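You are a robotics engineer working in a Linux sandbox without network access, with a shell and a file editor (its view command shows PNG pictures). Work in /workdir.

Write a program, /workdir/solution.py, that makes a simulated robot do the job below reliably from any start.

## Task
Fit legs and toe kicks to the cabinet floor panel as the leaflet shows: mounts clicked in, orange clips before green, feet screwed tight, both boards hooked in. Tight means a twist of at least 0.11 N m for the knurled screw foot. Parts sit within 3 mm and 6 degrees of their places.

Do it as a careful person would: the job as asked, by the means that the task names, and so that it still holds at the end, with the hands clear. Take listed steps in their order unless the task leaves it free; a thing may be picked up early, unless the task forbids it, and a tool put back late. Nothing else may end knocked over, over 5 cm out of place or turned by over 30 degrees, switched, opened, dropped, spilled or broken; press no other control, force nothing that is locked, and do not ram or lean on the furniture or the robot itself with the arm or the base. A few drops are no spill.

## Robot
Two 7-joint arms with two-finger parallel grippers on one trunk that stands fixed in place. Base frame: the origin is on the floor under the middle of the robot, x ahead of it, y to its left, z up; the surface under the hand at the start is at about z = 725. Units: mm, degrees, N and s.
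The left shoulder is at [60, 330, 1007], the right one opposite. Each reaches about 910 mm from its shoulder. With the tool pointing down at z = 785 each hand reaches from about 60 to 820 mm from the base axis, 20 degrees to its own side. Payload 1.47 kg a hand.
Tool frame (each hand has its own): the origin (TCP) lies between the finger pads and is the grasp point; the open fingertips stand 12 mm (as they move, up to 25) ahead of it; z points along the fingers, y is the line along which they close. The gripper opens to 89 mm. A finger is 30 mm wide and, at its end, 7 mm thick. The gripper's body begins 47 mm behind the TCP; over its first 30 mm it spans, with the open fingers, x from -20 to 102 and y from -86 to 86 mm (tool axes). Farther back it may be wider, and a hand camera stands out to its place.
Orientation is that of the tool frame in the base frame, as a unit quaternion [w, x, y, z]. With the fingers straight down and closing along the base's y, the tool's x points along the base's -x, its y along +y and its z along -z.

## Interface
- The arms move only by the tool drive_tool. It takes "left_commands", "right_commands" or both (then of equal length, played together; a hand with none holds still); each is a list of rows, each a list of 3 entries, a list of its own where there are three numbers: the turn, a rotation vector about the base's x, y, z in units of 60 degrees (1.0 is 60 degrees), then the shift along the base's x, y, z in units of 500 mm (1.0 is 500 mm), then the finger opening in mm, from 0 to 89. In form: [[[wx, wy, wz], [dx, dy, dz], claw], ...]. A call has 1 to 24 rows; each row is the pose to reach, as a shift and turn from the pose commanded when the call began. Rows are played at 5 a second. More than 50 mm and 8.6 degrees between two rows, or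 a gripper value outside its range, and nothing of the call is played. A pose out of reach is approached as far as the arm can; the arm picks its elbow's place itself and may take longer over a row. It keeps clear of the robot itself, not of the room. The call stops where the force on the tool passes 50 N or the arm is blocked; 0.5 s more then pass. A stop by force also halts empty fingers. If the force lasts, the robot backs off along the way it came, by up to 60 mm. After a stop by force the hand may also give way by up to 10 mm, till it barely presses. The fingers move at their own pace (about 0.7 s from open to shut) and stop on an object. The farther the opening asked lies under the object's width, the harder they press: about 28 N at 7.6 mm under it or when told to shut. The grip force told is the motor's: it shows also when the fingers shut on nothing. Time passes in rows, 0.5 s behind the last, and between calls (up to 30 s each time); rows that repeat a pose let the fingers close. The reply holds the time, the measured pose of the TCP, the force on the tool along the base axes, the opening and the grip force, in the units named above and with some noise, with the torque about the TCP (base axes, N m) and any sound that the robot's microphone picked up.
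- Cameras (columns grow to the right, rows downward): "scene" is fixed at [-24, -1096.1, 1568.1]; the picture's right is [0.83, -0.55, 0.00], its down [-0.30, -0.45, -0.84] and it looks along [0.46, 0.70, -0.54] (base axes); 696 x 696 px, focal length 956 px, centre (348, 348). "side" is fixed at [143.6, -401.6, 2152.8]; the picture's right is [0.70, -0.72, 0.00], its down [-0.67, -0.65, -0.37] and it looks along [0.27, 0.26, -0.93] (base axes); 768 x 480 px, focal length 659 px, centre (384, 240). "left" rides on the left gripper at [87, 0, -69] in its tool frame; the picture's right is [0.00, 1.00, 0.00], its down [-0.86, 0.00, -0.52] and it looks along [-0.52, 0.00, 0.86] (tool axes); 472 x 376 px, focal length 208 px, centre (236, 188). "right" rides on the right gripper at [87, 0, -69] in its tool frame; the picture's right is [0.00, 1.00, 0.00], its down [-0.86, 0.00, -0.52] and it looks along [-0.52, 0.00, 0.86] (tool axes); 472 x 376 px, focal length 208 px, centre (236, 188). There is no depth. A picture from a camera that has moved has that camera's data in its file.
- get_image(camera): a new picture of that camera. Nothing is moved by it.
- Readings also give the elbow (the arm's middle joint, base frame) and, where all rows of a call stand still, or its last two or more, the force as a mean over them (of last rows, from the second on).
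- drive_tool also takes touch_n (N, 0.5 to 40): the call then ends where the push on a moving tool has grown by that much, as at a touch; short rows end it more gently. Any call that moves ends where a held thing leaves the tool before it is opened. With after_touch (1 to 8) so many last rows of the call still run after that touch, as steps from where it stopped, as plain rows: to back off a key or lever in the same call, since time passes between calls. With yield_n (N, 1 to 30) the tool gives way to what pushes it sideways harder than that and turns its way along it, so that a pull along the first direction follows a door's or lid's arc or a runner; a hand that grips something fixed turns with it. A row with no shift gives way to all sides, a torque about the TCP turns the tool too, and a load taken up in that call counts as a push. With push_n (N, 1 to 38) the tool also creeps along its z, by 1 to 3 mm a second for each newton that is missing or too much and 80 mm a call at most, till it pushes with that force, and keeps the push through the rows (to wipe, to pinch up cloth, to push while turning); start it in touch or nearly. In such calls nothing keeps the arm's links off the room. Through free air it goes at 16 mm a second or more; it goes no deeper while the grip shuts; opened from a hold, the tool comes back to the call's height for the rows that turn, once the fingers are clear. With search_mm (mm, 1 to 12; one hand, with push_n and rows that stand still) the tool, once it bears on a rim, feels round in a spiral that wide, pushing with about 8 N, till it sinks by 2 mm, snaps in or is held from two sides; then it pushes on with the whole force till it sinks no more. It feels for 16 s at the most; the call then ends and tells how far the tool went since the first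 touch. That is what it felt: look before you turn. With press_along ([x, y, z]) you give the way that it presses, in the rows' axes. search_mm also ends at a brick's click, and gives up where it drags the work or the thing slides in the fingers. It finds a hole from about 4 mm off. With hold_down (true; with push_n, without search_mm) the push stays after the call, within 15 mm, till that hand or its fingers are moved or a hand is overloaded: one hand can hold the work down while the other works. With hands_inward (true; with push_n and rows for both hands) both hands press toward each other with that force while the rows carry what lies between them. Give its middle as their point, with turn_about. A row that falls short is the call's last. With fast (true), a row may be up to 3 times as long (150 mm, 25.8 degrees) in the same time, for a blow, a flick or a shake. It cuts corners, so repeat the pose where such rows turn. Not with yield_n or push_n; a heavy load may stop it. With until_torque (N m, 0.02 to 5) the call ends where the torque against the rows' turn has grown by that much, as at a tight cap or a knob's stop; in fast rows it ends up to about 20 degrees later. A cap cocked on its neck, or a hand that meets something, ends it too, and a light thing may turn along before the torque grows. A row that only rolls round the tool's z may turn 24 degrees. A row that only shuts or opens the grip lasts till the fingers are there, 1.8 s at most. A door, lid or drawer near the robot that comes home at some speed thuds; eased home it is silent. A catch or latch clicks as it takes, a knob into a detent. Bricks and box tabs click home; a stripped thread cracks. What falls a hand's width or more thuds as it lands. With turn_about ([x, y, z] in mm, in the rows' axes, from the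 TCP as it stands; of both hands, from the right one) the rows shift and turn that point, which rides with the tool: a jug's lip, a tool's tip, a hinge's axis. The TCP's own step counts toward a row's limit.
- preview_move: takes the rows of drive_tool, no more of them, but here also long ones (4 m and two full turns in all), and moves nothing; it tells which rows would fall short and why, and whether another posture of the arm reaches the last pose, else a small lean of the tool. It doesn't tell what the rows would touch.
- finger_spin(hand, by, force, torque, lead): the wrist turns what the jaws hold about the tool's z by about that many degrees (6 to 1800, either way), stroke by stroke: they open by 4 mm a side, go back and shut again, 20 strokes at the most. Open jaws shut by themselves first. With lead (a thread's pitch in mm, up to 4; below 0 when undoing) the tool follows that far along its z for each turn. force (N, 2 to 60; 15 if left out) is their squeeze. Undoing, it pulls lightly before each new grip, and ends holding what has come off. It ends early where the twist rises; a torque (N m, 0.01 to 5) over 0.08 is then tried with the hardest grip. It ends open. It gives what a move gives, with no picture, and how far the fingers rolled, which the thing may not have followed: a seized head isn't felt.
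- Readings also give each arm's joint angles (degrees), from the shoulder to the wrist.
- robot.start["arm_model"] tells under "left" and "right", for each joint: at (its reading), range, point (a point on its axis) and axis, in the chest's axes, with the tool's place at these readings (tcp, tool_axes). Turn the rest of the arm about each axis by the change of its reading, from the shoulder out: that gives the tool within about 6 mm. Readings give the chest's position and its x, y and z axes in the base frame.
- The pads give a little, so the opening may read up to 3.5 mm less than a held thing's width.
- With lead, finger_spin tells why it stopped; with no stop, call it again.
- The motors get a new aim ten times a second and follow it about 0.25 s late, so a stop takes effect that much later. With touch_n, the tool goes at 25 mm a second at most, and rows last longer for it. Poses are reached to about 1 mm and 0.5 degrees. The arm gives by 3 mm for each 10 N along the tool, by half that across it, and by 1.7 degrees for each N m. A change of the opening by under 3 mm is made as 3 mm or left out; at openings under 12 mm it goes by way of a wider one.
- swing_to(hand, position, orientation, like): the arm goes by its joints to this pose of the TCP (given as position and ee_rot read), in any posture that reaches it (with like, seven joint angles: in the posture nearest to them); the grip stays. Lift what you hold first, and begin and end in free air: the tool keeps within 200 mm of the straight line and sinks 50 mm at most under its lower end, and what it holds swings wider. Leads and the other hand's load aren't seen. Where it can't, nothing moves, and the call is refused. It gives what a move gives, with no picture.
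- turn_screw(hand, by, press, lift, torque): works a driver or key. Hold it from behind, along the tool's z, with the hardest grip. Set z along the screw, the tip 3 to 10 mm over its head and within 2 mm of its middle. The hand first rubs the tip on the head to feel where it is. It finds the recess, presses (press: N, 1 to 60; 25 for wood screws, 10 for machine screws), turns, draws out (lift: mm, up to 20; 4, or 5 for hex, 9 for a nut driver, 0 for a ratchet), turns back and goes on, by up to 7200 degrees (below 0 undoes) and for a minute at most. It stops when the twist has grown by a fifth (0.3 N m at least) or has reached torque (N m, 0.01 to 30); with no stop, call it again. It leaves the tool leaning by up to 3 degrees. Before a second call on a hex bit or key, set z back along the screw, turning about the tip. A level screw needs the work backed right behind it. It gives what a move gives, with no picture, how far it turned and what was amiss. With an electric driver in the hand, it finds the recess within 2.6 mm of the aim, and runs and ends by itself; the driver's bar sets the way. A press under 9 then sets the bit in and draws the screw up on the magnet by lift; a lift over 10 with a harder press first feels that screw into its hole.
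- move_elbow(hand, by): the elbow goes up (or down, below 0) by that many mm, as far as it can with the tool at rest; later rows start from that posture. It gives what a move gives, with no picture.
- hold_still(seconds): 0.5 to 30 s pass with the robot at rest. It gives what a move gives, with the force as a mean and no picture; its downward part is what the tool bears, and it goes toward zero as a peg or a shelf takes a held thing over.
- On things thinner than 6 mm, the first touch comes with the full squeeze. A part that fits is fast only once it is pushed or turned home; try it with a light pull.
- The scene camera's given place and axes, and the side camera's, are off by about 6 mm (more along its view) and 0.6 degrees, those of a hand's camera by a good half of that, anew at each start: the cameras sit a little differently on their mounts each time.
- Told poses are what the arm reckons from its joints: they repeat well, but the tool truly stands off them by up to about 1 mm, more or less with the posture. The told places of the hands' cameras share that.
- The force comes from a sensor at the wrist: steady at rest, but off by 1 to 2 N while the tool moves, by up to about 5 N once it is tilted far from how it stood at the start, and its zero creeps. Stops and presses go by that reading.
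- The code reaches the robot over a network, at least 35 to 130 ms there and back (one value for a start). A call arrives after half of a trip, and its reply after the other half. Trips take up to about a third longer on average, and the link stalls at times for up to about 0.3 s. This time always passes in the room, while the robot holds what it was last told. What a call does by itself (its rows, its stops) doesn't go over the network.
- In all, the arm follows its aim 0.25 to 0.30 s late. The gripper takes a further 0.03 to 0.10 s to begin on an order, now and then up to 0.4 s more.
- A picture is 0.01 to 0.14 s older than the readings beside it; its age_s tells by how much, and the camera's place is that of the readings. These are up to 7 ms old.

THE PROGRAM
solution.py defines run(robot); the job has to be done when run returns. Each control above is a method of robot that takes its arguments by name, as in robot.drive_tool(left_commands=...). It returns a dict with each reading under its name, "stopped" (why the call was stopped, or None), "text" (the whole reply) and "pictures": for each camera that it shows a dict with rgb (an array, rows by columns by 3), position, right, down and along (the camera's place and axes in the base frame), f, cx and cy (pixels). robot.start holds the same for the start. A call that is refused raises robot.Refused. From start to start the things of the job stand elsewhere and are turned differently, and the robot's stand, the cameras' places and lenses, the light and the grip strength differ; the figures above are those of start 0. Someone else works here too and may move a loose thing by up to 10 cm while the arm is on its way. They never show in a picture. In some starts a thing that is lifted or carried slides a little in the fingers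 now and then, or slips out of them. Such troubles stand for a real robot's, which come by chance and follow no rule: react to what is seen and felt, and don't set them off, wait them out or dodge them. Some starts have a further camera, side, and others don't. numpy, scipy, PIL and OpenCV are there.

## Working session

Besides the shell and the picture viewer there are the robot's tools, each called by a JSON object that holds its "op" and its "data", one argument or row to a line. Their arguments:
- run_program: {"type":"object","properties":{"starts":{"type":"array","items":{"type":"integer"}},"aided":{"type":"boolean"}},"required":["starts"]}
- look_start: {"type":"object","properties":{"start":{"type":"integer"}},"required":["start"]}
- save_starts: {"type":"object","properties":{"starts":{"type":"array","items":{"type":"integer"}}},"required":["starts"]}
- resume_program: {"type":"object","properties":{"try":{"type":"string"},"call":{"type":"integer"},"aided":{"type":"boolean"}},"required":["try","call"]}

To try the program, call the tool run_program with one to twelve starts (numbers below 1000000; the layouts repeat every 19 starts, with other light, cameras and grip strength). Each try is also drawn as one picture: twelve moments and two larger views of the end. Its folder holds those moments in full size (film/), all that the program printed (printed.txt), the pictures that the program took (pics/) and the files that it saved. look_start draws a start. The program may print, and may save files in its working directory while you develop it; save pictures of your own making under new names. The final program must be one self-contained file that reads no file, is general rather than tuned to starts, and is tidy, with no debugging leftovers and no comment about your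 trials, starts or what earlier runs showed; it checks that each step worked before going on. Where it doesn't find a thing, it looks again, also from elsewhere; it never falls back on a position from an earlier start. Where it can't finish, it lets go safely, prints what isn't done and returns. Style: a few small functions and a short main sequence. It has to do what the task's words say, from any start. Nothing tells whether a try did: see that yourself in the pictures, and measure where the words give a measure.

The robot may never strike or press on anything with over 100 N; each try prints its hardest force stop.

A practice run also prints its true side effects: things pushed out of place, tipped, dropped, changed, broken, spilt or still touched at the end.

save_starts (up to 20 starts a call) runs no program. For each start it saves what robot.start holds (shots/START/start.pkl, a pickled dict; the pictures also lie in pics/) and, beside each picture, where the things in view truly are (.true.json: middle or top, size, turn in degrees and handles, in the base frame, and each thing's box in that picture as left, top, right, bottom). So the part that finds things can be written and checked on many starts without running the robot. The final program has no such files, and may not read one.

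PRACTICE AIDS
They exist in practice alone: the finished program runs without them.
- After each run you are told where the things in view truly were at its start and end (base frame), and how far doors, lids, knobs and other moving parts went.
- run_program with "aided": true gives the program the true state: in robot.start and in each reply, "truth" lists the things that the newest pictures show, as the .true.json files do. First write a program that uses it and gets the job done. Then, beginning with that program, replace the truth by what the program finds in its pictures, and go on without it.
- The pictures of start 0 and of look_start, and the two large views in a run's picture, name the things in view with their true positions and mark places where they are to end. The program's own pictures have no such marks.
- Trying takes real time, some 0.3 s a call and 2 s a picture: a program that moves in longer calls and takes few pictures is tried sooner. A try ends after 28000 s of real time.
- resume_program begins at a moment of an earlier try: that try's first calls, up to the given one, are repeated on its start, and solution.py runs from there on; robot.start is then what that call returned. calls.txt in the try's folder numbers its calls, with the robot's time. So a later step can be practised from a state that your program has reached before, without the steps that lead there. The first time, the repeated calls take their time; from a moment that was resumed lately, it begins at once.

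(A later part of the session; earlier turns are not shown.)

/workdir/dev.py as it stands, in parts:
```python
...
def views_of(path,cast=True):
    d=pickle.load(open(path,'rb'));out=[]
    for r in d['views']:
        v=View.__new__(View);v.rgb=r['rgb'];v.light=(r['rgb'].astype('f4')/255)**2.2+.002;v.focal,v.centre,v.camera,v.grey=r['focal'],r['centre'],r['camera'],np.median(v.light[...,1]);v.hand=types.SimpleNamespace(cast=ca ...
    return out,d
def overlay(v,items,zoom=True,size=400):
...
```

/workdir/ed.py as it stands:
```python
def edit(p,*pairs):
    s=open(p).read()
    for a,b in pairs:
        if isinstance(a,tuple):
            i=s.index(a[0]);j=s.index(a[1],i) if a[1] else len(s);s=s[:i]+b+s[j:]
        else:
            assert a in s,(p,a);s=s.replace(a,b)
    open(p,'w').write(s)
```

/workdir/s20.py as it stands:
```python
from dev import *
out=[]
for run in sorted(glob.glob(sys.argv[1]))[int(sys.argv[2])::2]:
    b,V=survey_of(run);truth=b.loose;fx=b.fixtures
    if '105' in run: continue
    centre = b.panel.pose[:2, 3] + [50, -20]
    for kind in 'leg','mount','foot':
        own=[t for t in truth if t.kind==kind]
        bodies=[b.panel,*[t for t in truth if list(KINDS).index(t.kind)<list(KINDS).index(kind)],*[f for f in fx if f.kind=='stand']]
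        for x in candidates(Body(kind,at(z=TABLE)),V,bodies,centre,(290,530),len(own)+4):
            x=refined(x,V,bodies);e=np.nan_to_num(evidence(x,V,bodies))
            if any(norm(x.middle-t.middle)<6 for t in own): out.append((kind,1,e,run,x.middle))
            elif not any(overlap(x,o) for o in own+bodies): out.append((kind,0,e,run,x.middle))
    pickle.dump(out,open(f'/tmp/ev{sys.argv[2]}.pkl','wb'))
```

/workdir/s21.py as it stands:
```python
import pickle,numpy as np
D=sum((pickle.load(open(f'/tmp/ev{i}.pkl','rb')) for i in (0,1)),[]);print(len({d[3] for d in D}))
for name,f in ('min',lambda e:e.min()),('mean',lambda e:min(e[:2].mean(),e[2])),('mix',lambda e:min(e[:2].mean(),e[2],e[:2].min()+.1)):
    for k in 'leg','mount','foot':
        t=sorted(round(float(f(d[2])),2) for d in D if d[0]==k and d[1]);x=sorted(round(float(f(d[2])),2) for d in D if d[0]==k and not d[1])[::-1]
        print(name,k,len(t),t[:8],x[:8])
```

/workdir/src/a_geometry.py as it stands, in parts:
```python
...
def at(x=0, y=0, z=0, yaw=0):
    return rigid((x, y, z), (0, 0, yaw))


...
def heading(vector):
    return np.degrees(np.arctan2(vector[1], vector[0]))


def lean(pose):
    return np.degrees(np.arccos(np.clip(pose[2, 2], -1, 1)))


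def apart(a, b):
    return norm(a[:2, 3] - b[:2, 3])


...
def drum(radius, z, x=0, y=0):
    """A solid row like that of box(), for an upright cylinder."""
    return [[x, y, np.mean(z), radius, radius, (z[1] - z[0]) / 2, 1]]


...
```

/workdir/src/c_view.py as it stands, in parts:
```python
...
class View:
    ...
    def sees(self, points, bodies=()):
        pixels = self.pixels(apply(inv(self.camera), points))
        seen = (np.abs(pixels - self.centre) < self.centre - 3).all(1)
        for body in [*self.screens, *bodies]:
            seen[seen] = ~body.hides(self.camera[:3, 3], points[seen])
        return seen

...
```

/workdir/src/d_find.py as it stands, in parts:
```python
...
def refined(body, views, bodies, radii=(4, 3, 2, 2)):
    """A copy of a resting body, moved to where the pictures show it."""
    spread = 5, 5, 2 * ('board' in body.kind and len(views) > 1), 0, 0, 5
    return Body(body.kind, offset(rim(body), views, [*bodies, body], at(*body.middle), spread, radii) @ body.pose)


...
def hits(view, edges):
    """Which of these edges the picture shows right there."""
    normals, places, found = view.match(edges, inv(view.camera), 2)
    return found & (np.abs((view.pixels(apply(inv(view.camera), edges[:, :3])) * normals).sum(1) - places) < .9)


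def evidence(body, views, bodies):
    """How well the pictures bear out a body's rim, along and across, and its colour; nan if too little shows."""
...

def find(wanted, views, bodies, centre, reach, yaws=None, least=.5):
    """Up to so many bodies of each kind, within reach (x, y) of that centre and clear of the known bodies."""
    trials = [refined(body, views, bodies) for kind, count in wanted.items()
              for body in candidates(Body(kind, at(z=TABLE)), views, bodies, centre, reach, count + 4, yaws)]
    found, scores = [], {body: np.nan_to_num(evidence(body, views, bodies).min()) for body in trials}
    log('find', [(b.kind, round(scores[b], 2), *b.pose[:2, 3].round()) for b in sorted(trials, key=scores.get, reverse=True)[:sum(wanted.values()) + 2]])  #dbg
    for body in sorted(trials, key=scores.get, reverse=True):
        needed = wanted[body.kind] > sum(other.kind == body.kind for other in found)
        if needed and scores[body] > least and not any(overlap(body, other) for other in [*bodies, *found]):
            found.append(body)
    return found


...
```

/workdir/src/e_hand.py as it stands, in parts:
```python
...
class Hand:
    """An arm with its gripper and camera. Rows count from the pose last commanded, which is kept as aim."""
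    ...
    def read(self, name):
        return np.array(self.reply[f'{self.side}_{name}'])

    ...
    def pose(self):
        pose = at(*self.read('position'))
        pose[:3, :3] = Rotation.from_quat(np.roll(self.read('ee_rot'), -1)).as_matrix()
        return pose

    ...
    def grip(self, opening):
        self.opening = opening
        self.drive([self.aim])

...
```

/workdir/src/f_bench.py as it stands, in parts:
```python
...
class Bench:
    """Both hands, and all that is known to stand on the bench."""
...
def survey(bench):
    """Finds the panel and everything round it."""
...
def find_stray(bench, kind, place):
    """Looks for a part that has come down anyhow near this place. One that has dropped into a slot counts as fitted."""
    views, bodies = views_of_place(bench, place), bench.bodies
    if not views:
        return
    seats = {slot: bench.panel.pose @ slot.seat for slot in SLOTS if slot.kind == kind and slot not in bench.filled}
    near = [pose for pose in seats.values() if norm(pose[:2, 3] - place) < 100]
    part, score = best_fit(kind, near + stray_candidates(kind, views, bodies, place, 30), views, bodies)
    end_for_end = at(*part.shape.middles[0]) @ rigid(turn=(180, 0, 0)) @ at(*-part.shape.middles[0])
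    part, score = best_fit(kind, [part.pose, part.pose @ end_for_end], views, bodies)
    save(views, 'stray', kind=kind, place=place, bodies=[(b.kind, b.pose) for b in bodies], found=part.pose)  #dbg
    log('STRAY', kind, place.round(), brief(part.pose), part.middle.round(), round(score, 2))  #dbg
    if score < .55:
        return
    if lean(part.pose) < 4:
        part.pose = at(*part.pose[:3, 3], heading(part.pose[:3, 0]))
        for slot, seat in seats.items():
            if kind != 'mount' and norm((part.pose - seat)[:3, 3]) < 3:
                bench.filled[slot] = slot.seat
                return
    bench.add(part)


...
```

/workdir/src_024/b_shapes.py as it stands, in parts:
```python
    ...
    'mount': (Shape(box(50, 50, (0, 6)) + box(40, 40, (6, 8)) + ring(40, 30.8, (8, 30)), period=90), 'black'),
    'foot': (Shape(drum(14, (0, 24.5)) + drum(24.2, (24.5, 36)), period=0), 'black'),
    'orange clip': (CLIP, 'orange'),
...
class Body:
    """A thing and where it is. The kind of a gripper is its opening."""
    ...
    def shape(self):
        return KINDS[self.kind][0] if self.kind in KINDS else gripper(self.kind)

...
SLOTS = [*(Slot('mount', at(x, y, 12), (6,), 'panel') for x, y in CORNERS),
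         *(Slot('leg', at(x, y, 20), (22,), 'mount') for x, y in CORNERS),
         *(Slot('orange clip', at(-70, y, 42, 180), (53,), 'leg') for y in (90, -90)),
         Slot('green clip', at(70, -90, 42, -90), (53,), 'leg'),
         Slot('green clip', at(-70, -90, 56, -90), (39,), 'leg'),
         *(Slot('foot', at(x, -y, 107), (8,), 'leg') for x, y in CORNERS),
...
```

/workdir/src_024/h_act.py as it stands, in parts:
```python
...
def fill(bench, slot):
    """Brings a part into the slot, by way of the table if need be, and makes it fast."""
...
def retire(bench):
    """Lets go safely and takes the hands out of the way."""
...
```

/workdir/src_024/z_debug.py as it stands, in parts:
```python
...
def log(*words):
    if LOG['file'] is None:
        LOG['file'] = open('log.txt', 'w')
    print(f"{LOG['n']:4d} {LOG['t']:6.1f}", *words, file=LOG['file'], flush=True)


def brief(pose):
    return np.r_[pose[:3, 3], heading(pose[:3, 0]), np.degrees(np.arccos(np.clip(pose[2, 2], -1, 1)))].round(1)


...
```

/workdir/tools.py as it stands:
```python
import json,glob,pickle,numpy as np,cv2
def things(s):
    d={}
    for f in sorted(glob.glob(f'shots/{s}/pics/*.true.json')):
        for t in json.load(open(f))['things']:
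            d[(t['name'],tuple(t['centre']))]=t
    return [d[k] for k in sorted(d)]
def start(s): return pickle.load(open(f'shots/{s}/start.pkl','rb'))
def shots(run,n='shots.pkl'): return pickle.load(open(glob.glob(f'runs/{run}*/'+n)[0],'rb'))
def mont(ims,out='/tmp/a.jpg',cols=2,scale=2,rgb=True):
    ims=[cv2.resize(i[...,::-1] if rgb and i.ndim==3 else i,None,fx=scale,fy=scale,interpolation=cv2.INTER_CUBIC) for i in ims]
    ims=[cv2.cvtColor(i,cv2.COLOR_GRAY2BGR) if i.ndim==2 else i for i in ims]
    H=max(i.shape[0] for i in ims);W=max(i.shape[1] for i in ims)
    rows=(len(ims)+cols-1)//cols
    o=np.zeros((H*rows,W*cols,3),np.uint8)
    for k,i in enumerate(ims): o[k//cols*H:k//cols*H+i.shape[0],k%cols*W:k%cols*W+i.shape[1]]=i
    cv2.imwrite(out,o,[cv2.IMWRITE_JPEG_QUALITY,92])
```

```bash
cd /workdir && (timeout 575 python3 s20.py 'runs/02[014]_start*' 0 > /tmp/o1.txt 2>&1 & timeout 575 python3 s20.py 'runs/02[014]_start*' 1 > /tmp/o2.txt 2>&1; wait; cat /tmp/o1.txt /tmp/o2.txt | tail -5; python3 s21.py)
```

```text
30
min leg 120 [0.73, 0.74, 0.75, 0.75, 0.75, 0.77, 0.77, 0.77] [0.43, 0.41, 0.38, 0.36, 0.34, 0.33, 0.33, 0.33]
min mount 120 [0.72, 0.76, 0.77, 0.77, 0.78, 0.8, 0.8, 0.81] [0.43, 0.42, 0.4, 0.4, 0.39, 0.39, 0.38, 0.38]
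min foot 120 [0.46, 0.47, 0.49, 0.56, 0.57, 0.59, 0.6, 0.61] [0.42, 0.09, 0.06, 0.05, 0.01, 0.0]
mean leg 120 [0.78, 0.78, 0.8, 0.81, 0.81, 0.82, 0.82, 0.82] [0.53, 0.48, 0.42, 0.41, 0.4, 0.39, 0.39, 0.38]
mean mount 120 [0.77, 0.79, 0.8, 0.8, 0.82, 0.82, 0.83, 0.84] [0.44, 0.44, 0.43, 0.42, 0.42, 0.4, 0.4, 0.4]
mean foot 120 [0.6, 0.61, 0.63, 0.64, 0.65, 0.65, 0.66, 0.66] [0.45, 0.09, 0.06, 0.05, 0.01, 0.0]
mix leg 120 [0.78, 0.78, 0.8, 0.81, 0.81, 0.82, 0.82, 0.82] [0.51, 0.48, 0.42, 0.4, 0.37, 0.36, 0.36, 0.36]
mix mount 120 [0.77, 0.79, 0.8, 0.8, 0.82, 0.82, 0.83, 0.84] [0.44, 0.44, 0.43, 0.42, 0.42, 0.4, 0.4, 0.4]
mix foot 120 [0.56, 0.57, 0.59, 0.64, 0.65, 0.65, 0.66, 0.66] [0.45, 0.09, 0.06, 0.05, 0.01, 0.0]
```

```bash
cd /workdir && cat > /tmp/e.py <<'EOF'
from ed import edit
edit('src/d_find.py',
('''def find(wanted,''','''def merit(body, views, bodies):
    """The weakest part of the evidence; a round rim counts as one."""
    along, across, tint = np.nan_to_num(evidence(body, views, bodies))
    return min(tint, min(along, across) if body.shape.period else (along + across) / 2)


def find(wanted,'''),
("{body: np.nan_to_num(evidence(body, views, bodies).min()) for body in trials}","{body: merit(body, views, bodies) for body in trials}"))
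EOF
PYTHONPATH=. python3 /tmp/e.py && cat > x3.py <<'EOF'
real_find_parts = find_parts
def find_parts(bench, views):
    real_find_parts(bench, views)
    for kind in 'short board', 'foot', 'green clip':
        part = [p for p in bench.loose if p.kind == kind][-1]
        bench.loose.remove(part)
        bench.fixtures = [f for f in bench.fixtures if apart(f.pose, part.pose) > 1]
def run(robot):
    bench = Bench(robot)
    survey(bench)
EOF
python3 build.py x3.py && timeout 500 python3 mock.py runs/020_start87
```

```text
1697 lines
! nothing bears the long board 0
87 L11  R0 L0 L0 L0 L20 L20 L30 L30(7) R20 R10> R50>(16) R0 R0 R20 R10 [l0:240] R0 [l0:240] R0 [r0:240] R0 [l0:240] L0 !nothing bears the long board L0 R10 904 1391 cpu 113
```

{"op": "run_program", "data": {
  "starts": [105,106,99]
}}

```text
start 105: the program ran to its end; ended at 325 s after 215 calls; force stops 0; side effects: none; picture: runs/025_start105/film.png
truly, at the start (base frame, mm): square cabinet leg middle [769.0, -45.0, 772.0], turned -82.0 degrees; square cabinet leg middle [671.0, 198.0, 772.0], turned 78.0 degrees; square cabinet leg middle [527.0, 125.0, 772.0], turned 118.0 degrees; square cabinet leg middle [803.0, 159.0, 772.0], turned 39.0 degrees; orange kick clip middle [679.0, -332.0, 732.0], turned -98.0 degrees; orange kick clip middle [569.0, -582.0, 732.0], turned -84.0 degrees; green kick clip middle [743.0, -545.0, 732.0], turned -35.0 degrees; green kick clip middle [775.0, -457.0, 732.0], turned 102.0 degrees; long toe kick middle [546.0, 322.0, 779.0], turned -179.0 degrees; short toe kick middle [576.0, -470.0, 779.0], turned 1.0 degrees; black leg mount middle [451.0, 143.0, 740.0], turned -161.0 degrees; knurled screw foot middle [416.0, -104.0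, 743.0], turned 96.0 degrees; black leg mount middle [434.0, 256.0, 740.0], turned 85.0 degrees; knurled screw foot middle [465.0, -358.0, 743.0], turned -168.0 degrees; black leg mount middle [638.0, 98.0, 740.0], turned 172.0 degrees; knurled screw foot middle [562.0, -371.0, 743.0], turned -1.0 degrees
truly, at the end (base frame, mm): square cabinet leg middle [769.0, -45.0, 772.0], turned -82.0 degrees; square cabinet leg middle [671.0, 198.0, 772.0], turned 78.0 degrees; square cabinet leg middle [527.0, 125.0, 772.0], turned 118.0 degrees; square cabinet leg middle [803.0, 159.0, 772.0], turned 39.0 degrees; orange kick clip middle [679.0, -332.0, 732.0], turned -98.0 degrees; orange kick clip middle [569.0, -582.0, 732.0], turned -84.0 degrees; green kick clip middle [743.0, -545.0, 732.0], turned -35.0 degrees; green kick clip middle [775.0, -457.0, 732.0], turned 102.0 degrees; long toe kick middle [546.0, 322.0, 779.0], turned -179.0 degrees; short toe kick middle [576.0, -470.0, 779.0], turned 1.0 degrees; black leg mount middle [451.0, 143.0, 740.0], turned -161.0 degrees; knurled screw foot middle [416.0, -104.0, 743.0], turned 96.0 degrees; black leg mount middle [434.0, 256.0, 740.0], turned 85.0 degrees; knurled screw foot middle [465.0, -358.0, 743.0], turned -168.0 degrees; black leg mount middle [638.0, 98.0, 740.0], turned 172.0 degrees; knurled screw foot middle [562.0, -371.0, 743.0], turned -1.0 degrees

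start 106: the program ran to its end; ended at 319 s after 215 calls; force stops 0; side effects: none; picture: runs/025_start106/film.png
truly, at the start (base frame, mm): square cabinet leg middle [706.0, 206.0, 772.0], turned 78.0 degrees; square cabinet leg middle [765.0, -16.0, 772.0], turned 68.0 degrees; square cabinet leg middle [789.0, 158.0, 772.0], turned -136.0 degrees; square cabinet leg middle [868.0, 177.0, 772.0], turned -29.0 degrees; orange kick clip middle [638.0, -239.0, 732.0], turned -82.0 degrees; orange kick clip middle [875.0, -411.0, 732.0], turned -30.0 degrees; green kick clip middle [734.0, -268.0, 732.0], turned 135.0 degrees; green kick clip middle [758.0, -351.0, 732.0], turned -92.0 degrees; long toe kick middle [674.0, 343.0, 779.0], turned 165.0 degrees; short toe kick middle [618.0, -438.0, 779.0], turned 14.0 degrees; black leg mount middle [450.0, 170.0, 740.0], turned -111.0 degrees; knurled screw foot middle [497.0, -258.0, 743.0], turned -148.0 degrees; black leg mount middle [441.0, 276.0, 740.0], turned -113.0 degrees; knurled screw foot middle [448.0, -374.0, 743.0], turned 84.0 degrees; black leg mount middle [625.0, 195.0, 740.0], turned 155.0 degrees; knurled screw foot middle [637.0, -344.0, 743.0], turned 101.0 degrees
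truly, at the end (base frame, mm): square cabinet leg middle [706.0, 206.0, 772.0], turned 78.0 degrees; square cabinet leg middle [765.0, -16.0, 772.0], turned 68.0 degrees; square cabinet leg middle [789.0, 158.0, 772.0], turned -136.0 degrees; square cabinet leg middle [868.0, 177.0, 772.0], turned -29.0 degrees; orange kick clip middle [638.0, -239.0, 732.0], turned -82.0 degrees; orange kick clip middle [875.0, -411.0, 732.0], turned -30.0 degrees; green kick clip middle [734.0, -268.0, 732.0], turned 135.0 degrees; green kick clip middle [758.0, -351.0, 732.0], turned -92.0 degrees; long toe kick middle [674.0, 343.0, 779.0], turned 165.0 degrees; short toe kick middle [618.0, -438.0, 779.0], turned 14.0 degrees; black leg mount middle [450.0, 170.0, 740.0], turned -111.0 degrees; knurled screw foot middle [497.0, -258.0, 743.0], turned -148.0 degrees; black leg mount middle [441.0, 276.0, 740.0], turned -113.0 degrees; knurled screw foot middle [448.0, -374.0, 743.0], turned 84.0 degrees; black leg mount middle [625.0, 195.0, 740.0], turned 155.0 degrees; knurled screw foot middle [637.0, -344.0, 743.0], turned 101.0 degrees

start 99: the program ran to its end; ended at 323 s after 223 calls; force stops 0; side effects: none; picture: runs/025_start99/film.png
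truly, at the start (base frame, mm): square cabinet leg middle [541.0, 118.0, 772.0], turned -51.0 degrees; square cabinet leg middle [692.0, 101.0, 772.0], turned 124.0 degrees; square cabinet leg middle [771.0, -54.0, 772.0], turned 110.0 degrees; square cabinet leg middle [748.0, 153.0, 772.0], turned -80.0 degrees; orange kick clip middle [574.0, -324.0, 732.0], turned 176.0 degrees; orange kick clip middle [762.0, -240.0, 732.0], turned 4.0 degrees; green kick clip middle [731.0, -480.0, 732.0], turned -170.0 degrees; green kick clip middle [824.0, -431.0, 732.0], turned -27.0 degrees; long toe kick middle [562.0, 330.0, 775.0], turned -166.0 degrees; short toe kick middle [480.0, -552.0, 775.0], turned 165.0 degrees; black leg mount middle [455.0, 114.0, 740.0], turned -142.0 degrees; knurled screw foot middle [481.0, -316.0, 743.0], turned -31.0 degrees; black leg mount middle [474.0, 210.0, 740.0], turned 46.0 degrees; knurled screw foot middle [399.0, -444.0, 743.0], turned 146.0 degrees; black leg mount middle [650.0, 180.0, 740.0], turned -178.0 degrees; knurled screw foot middle [723.0, -346.0, 743.0], turned 95.0 degrees
truly, at the end (base frame, mm): square cabinet leg middle [541.0, 118.0, 772.0], turned -51.0 degrees; square cabinet leg middle [692.0, 101.0, 772.0], turned 124.0 degrees; square cabinet leg middle [771.0, -54.0, 772.0], turned 110.0 degrees; square cabinet leg middle [748.0, 153.0, 772.0], turned -80.0 degrees; orange kick clip middle [574.0, -324.0, 732.0], turned 176.0 degrees; orange kick clip middle [762.0, -240.0, 732.0], turned 4.0 degrees; green kick clip middle [731.0, -480.0, 732.0], turned -170.0 degrees; green kick clip middle [824.0, -431.0, 732.0], turned -27.0 degrees; long toe kick middle [562.0, 330.0, 775.0], turned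 -166.0 degrees; short toe kick middle [480.0, -552.0, 775.0], turned 165.0 degrees; black leg mount middle [455.0, 114.0, 740.0], turned -142.0 degrees; knurled screw foot middle [481.0, -316.0, 743.0], turned -31.0 degrees; black leg mount middle [474.0, 210.0, 740.0], turned 46.0 degrees; knurled screw foot middle [399.0, -444.0, 743.0], turned 146.0 degrees; black leg mount middle [650.0, 180.0, 740.0], turned -178.0 degrees; knurled screw foot middle [723.0, -346.0, 743.0], turned 95.0 degrees
```

```bash
cd /workdir && for r in runs/025_*; do echo $r; grep -E "STRAY|body (foot|green|short|stand)|calibrate|Trace|end" $r/log.txt; done
```

```text
runs/025_start105
  79   87.6 calibrate [-7.21  4.72 -5.78  0.09 -0.47  0.14  1.13  1.38 -1.38 -0.26 -0.14  0.31 -2.44 -0.47  0.    0.    0.   -0.42] [589.7 -99.9 725. ] [array([-0.02,  0.  ,  0.15]), array([0.02, 0.  , 0.07])]
 183  264.5 STRAY green clip [ 775. -457.] [ 762.8 -459.4  724.7   11.8    0.2] [ 775. -457.  732.] 0.84
 203  309.1 STRAY short board [ 577. -470.] [ 576.7 -478.5  728.7 -178.8    0.1] [ 577. -486.  779.] 0.75
 215  325.1 STRAY foot [ 466. -357.] [ 462.1 -360.6  724.3  -60.6    8.2] [ 464. -359.  742.] 0.56
 215  325.1 body stand [ 545.2  329.2  725.  -179.2    0. ] [545. 329. 735.]
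 215  325.1 body stand [ 570.4 -478.5  725.     1.1    0. ] [ 570. -478.  735.]
 215  325.1 body stand [ 576.7 -478.5  725.  -178.8    0. ] [ 577. -478.  735.]
 215  325.1 body foot [ 764.  -114.6  725.    -0.     0. ] [ 764. -115.  743.]
 215  325.1 body foot [ 416.7 -104.4  725.    -0.     0. ] [ 417. -104.  743.]
 215  325.1 body foot [ 562.7 -369.6  725.     0.     0. ] [ 563. -370.  743.]
 215  325.1 body green clip [ 750.5 -534.5  725.  -124.6    0. ] [ 744. -545.  732.]
 215  325.1 body green clip [ 762.8 -459.4  724.7   11.8    0. ] [ 775. -457.  732.]
 215  325.1 body short board [ 576.7 -478.5  728.7 -178.8    0. ] [ 577. -486.  779.]
 215  325.1 body foot [ 462.1 -360.6  724.3  -60.6    8.2] [ 464. -359.  742.]
 215  325.1 end real 573 cpu 157
runs/025_start106
  79   85.8 calibrate [ 4.   -3.21  1.08 -0.04  0.11  0.19  0.47  0.13  1.33  0.53  0.23 -0.09  2.2  -3.11  0.    0.    0.    0.1 ] [590.  -49.5 725. ] [array([-0.05,  0.  ,  0.1 ]), array([-0.13,  0.  ,  0.08])]
 183  259.9 STRAY green clip [ 758. -351.] [ 770.6 -350.4  724.1  178.2    1. ] [ 758. -350.  731.] 0.79
 203  305.1 STRAY short board [ 618. -438.] [ 619.4 -446.3  728.2 -165.4    0.1] [ 621. -454.  778.] 0.72
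 215  319.4 STRAY foot [ 449. -372.] [ 445.6 -376.5  723.7  -87.1    5.6] [ 447. -375.  742.] 0.57
 215  319.4 body stand [675.7 350.8 725.  165.    0. ] [676. 351. 735.]
 215  319.4 body stand [ 619.4 -446.3  725.  -165.4    0. ] [ 619. -446.  735.]
 215  319.4 body foot [ 497.8 -256.2  725.    -0.     0. ] [ 498. -256.  743.]
 215  319.4 body foot [ 637.4 -342.3  725.    -0.     0. ] [ 637. -342.  743.]
 215  319.4 body foot [ 522.5 -342.7  725.     0.     0. ] [ 522. -343.  743.]
 215  319.4 body green clip [ 725.1 -275.6  725.    45.4    0. ] [ 734. -267.  732.]
 215  319.4 body green clip [ 770.6 -350.4  724.1  178.2    0. ] [ 758. -350.  731.]
 215  319.4 body short board [ 619.4 -446.3  728.2 -165.4    0. ] [ 621. -454.  778.]
 215  319.4 body foot [ 445.6 -376.5  723.7  -87.1    5.6] [ 447. -375.  742.]
 215  319.4 end real 574 cpu 157
runs/025_start99
  79   82.5 calibrate [-0.52  0.89 -3.36  0.21  0.21  0.36  2.45  5.71  1.37 -0.04 -0.08  0.11 -5.27 -2.16  0.    0.    0.   -0.16] [ 588.7 -100.   725. ] [array([-0.11,  0.  ,  0.13]), array([0.09, 0.  , 0.02])]
 183  255.8 STRAY green clip [ 729. -480.] [ 731.8 -492.   724.9  100.2    2.1] [ 729. -480.  732.] 0.76
 203  301.1 STRAY short board [ 479. -552.] [ 481.  -543.6  724.9  164.3    0.3] [ 479. -552.  775.] 0.87
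 223  322.9 STRAY foot [ 721. -346.] [ 719.1 -346.8  724.6 -133.5    4.4] [ 720. -346.  743.] 0.64
 223  322.9 body stand [ 560.4  337.5  725.  -166.6    0. ] [560. 338. 735.]
 223  322.9 body stand [ 588.1 -485.1  725.     0.2    0. ] [ 588. -485.  735.]
 223  322.9 body stand [ 481.  -543.6  725.   164.3    0. ] [ 481. -544.  735.]
 223  322.9 body foot [ 479.3 -314.6  725.    -0.     0. ] [ 479. -315.  743.]
 223  322.9 body foot [ 398.5 -442.5  725.    -0.     0. ] [ 398. -443.  743.]
 223  322.9 body foot [ 490.1 -400.9  725.    -0.     0. ] [ 490. -401.  743.]
 223  322.9 body green clip [ 826.7 -419.7  725.  -116.5    0. ] [ 821. -431.  732.]
 223  322.9 body green clip [ 731.8 -492.   724.9  100.2    0. ] [ 730. -480.  732.]
 223  322.9 body short board [ 481.  -543.6  724.9  164.3    0. ] [ 479. -551.  775.]
 223  322.9 body foot [ 719.1 -346.8  724.6 -133.5    4.4] [ 720. -346.  743.]
 223  322.9 end real 586 cpu 165
```

```bash
cd /workdir && grep -H "STRAY" runs/0{17,19,20,21,22,23,24}_*/log.txt | sed 's/runs\///; s/\/log.txt//' | awk '{print}' | grep -v board | cut -c1-150 | head -120
```

```text
020_start86: 314  477.7 STRAY leg [515. 115.] [ 497.1  131.6  737.8 -135.4   89.5] [464. 165. 738.] 0.77
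020_start89: 545  850.6 STRAY leg [571.  91.] [450.2  85.2 739.1   4.8  75.7] [488. 110. 751.] 0.64
020_start89: 617  996.8 STRAY leg [511. 216.] [ 507.2  215.7  743.8 -128.3    0.4] [507. 216. 791.] 0.59
020_start89: 697 1132.5 STRAY leg [566. 215.] [567.8 213.7 744.    0.7   0.4] [567. 214. 791.] 0.66
020_start89: 777 1272.6 STRAY leg [571. 191.] [572.8 189.3 744.5  44.5   0.2] [573. 189. 792.] 0.64
020_start89: 857 1412.0 STRAY leg [572. 168.] [572.4 165.9 744.4 -45.4   0.3] [572. 166. 792.] 0.61
020_start89: 939 1550.4 STRAY orange clip [ 662. -240.] [ 682.3 -259.8  725.2 -171.5    1.6] [ 670. -262.  732.] 0.76
020_start89: 953 1595.0 STRAY leg [579. 146.] [582.  143.  744.2  90.5   0.4] [582. 143. 791.] 0.61
020_start89:1035 1738.2 STRAY orange clip [ 670. -262.] [ 688.8 -281.9  725.  -165.5    2. ] [ 677. -285.  732.] 0.79
020_start89:1049 1787.3 STRAY leg [533. 125.] [534.2 119.9 744.6 -45.5   0.6] [535. 120. 792.] 0.61
020_start89:1150 1955.8 STRAY orange clip [ 677. -285.] [ 701.5 -303.1  724.1 -163.8    1.2] [ 690. -307.  731.] 0.8
020_start89:1164 2005.0 STRAY leg [538. 103.] [544.1 105.1 743.8  -0.2   0.2] [544. 105. 791.] 0.64
021_start94: 397  555.9 STRAY leg [503. 400.] [522.8 475.6 800.3  94.5   4.4] [526. 474. 847.] 0.34
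023_start94: 268  387.6 STRAY leg [ 661. -189.] [ 661.4 -189.1  745.4    0.6    0.1] [ 661. -189.  793.] 0.74
```

```bash
cd /workdir && grep -H "STRAY" runs/*/log.txt | grep -E "foot|mount|clip" | cut -c1-170 | head -40; echo; cat x1.py | head -50; echo ....; cat x2.py | head -40; grep -h "slipped" runs/*/log.txt | sed 's/.*MISHAP//' | sort | uniq -c
```

```text
runs/020_start89/log.txt: 939 1550.4 STRAY orange clip [ 662. -240.] [ 682.3 -259.8  725.2 -171.5    1.6] [ 670. -262.  732.] 0.76
runs/020_start89/log.txt:1035 1738.2 STRAY orange clip [ 670. -262.] [ 688.8 -281.9  725.  -165.5    2. ] [ 677. -285.  732.] 0.79
runs/020_start89/log.txt:1150 1955.8 STRAY orange clip [ 677. -285.] [ 701.5 -303.1  724.1 -163.8    1.2] [ 690. -307.  731.] 0.8
runs/025_start105/log.txt: 183  264.5 STRAY green clip [ 775. -457.] [ 762.8 -459.4  724.7   11.8    0.2] [ 775. -457.  732.] 0.84
runs/025_start105/log.txt: 215  325.1 STRAY foot [ 466. -357.] [ 462.1 -360.6  724.3  -60.6    8.2] [ 464. -359.  742.] 0.56
runs/025_start106/log.txt: 183  259.9 STRAY green clip [ 758. -351.] [ 770.6 -350.4  724.1  178.2    1. ] [ 758. -350.  731.] 0.79
runs/025_start106/log.txt: 215  319.4 STRAY foot [ 449. -372.] [ 445.6 -376.5  723.7  -87.1    5.6] [ 447. -375.  742.] 0.57
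runs/025_start99/log.txt: 183  255.8 STRAY green clip [ 729. -480.] [ 731.8 -492.   724.9  100.2    2.1] [ 729. -480.  732.] 0.76
runs/025_start99/log.txt: 223  322.9 STRAY foot [ 721. -346.] [ 719.1 -346.8  724.6 -133.5    4.4] [ 720. -346.  743.] 0.64

def run(robot):
    bench=Bench(robot)
    pickle.dump(robot.start.get('truth'),open('truth.pkl','wb'))
    survey(bench)
    print([bench.missing(k) for k in KINDS],[b.kind for b in bench.fixtures])
....
def run(robot):
    bench=Bench(robot);h=bench.hands[0];bench.hands[1].park();h.park()
    P=at(560,200,950)
    h.glide(P@tool(110,0))
    h.drive([P@tool(y,0) for y in range(102,-121,-8)],until_torque=.1);print(six(inv(h.aim)@h.pose),h.reply['stopped'])
    h.move([P@tool(y,0) for y in range(-106,120,16)],fast=True);print(six(inv(h.aim)@h.pose),h.reply['stopped'])
    h.glide(P@tool(70,30))
    h.drive([P@tool(y,30) for y in range(62,-91,-8)],until_torque=.1);print(six(inv(h.aim)@h.pose),h.reply['stopped'])
    h.move([P@tool(y,30) for y in range(-74,70,16)],fast=True);print(six(inv(h.aim)@h.pose),h.reply['stopped'])
      2  a leg slipped out of the fingers
      1  a long board slipped out of the fingers
      1  a mount slipped out of the fingers
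```

```bash
cd /workdir && cat > v6.py <<'EOF'
from dev import *
ims=[]
for f in sys.argv[1:]:
    V,d=views_of(f);B=[Body(*b) for b in d['bodies']];p=Body(d['kind'],d['found'])
    for v in V:
        e=p.edges;e=e[v.sees(e[:,:3],[*B,p])]
        if len(e)<5: continue
        h=hits(v,e);ims.append(overlay(v,[(e,(255,0,0)),(e[h],(0,255,0))],size=300))
mont(ims[:20],cols=5,scale=1)
EOF
python3 v6.py runs/025_start105/stray0215.pkl runs/025_start106/stray0215.pkl runs/025_start99/stray0223.pkl
```

```text
(no output)
```

View /tmp/a.jpg

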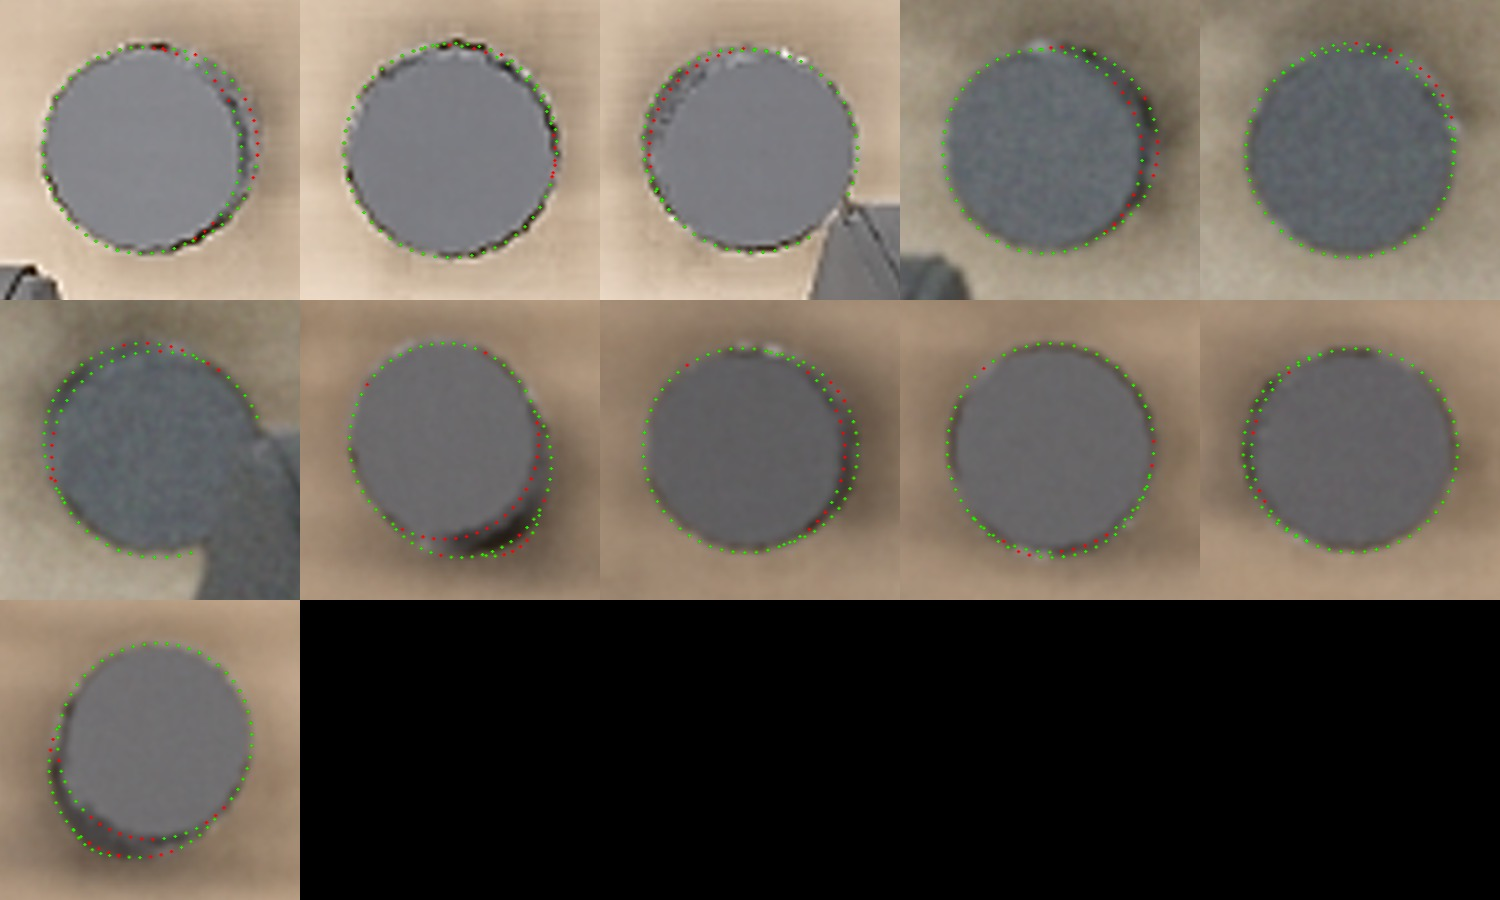

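```bash
cd /workdir && cat > /tmp/e.py <<'EOF'
from ed import edit
edit('src/b_shapes.py',("drum(24.2, (24.5, 36)), period=0)","drum(24.2, (24.5, 36)), 2, period=0)"))
edit('src/f_bench.py',
("[part.pose, part.pose @ end_for_end]","[part.pose, part.pose @ end_for_end, part.pose @ at(yaw=180)]"),
('''    if lean(part.pose) < 4:
        part.pose = at(*part.pose[:3, 3], heading(part.pose[:3, 0]))
''','''    if lean(part.pose) < (12 if kind == 'foot' else 4):
        part = refined(Body(kind, at(*part.pose[:3, 3], heading(part.pose[:3, 0]))), views, bodies)
'''))
EOF
PYTHONPATH=. python3 /tmp/e.py && cat > x4.py <<'EOF'
MISHAPS = 30
DROP = {'now': False}
real_carry, real_follow = carry, Hand.follow
def follow(hand, poses, step):
    if DROP['now'] and hand.held and apart(poses[-1], DROP['goal'] @ inv(hand.held.pose)) < 10:
        DROP['now'] = False
        cut = max(1, int(len(poses) * DROP['share']))
        real_follow(hand, poses[:cut], step)
        log('DROP', hand.held.kind, brief(hand.pose @ hand.held.pose))
        hand.grip(int(hand.read('opening')) + 8)
        hand.grip(0)
    real_follow(hand, poses, step)
Hand.follow = follow
def carry(bench, hand, goal):
    DROP['goal'] = goal
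    return real_carry(bench, hand, goal)
def tighten(bench, slot):
    pass
def run(robot):
    bench = Bench(robot)
    chance = np.random.default_rng(int(abs(robot.start['left_position'][0] * 10 + robot.start['right_position'][1] * 1000)))
    drops = [*chance.choice(4, 1), *8 + chance.choice(4, 2, replace=False), *12 + chance.choice(4, 3, replace=False)]
    survey(bench)
    for index, slot in enumerate(SLOTS[:16]):
        DROP.update(now=index in drops, share=chance.uniform(.2, .85))
        fill(bench, slot)
    retire(bench)
EOF
python3 build.py x4.py
```

```text
1714 lines
```

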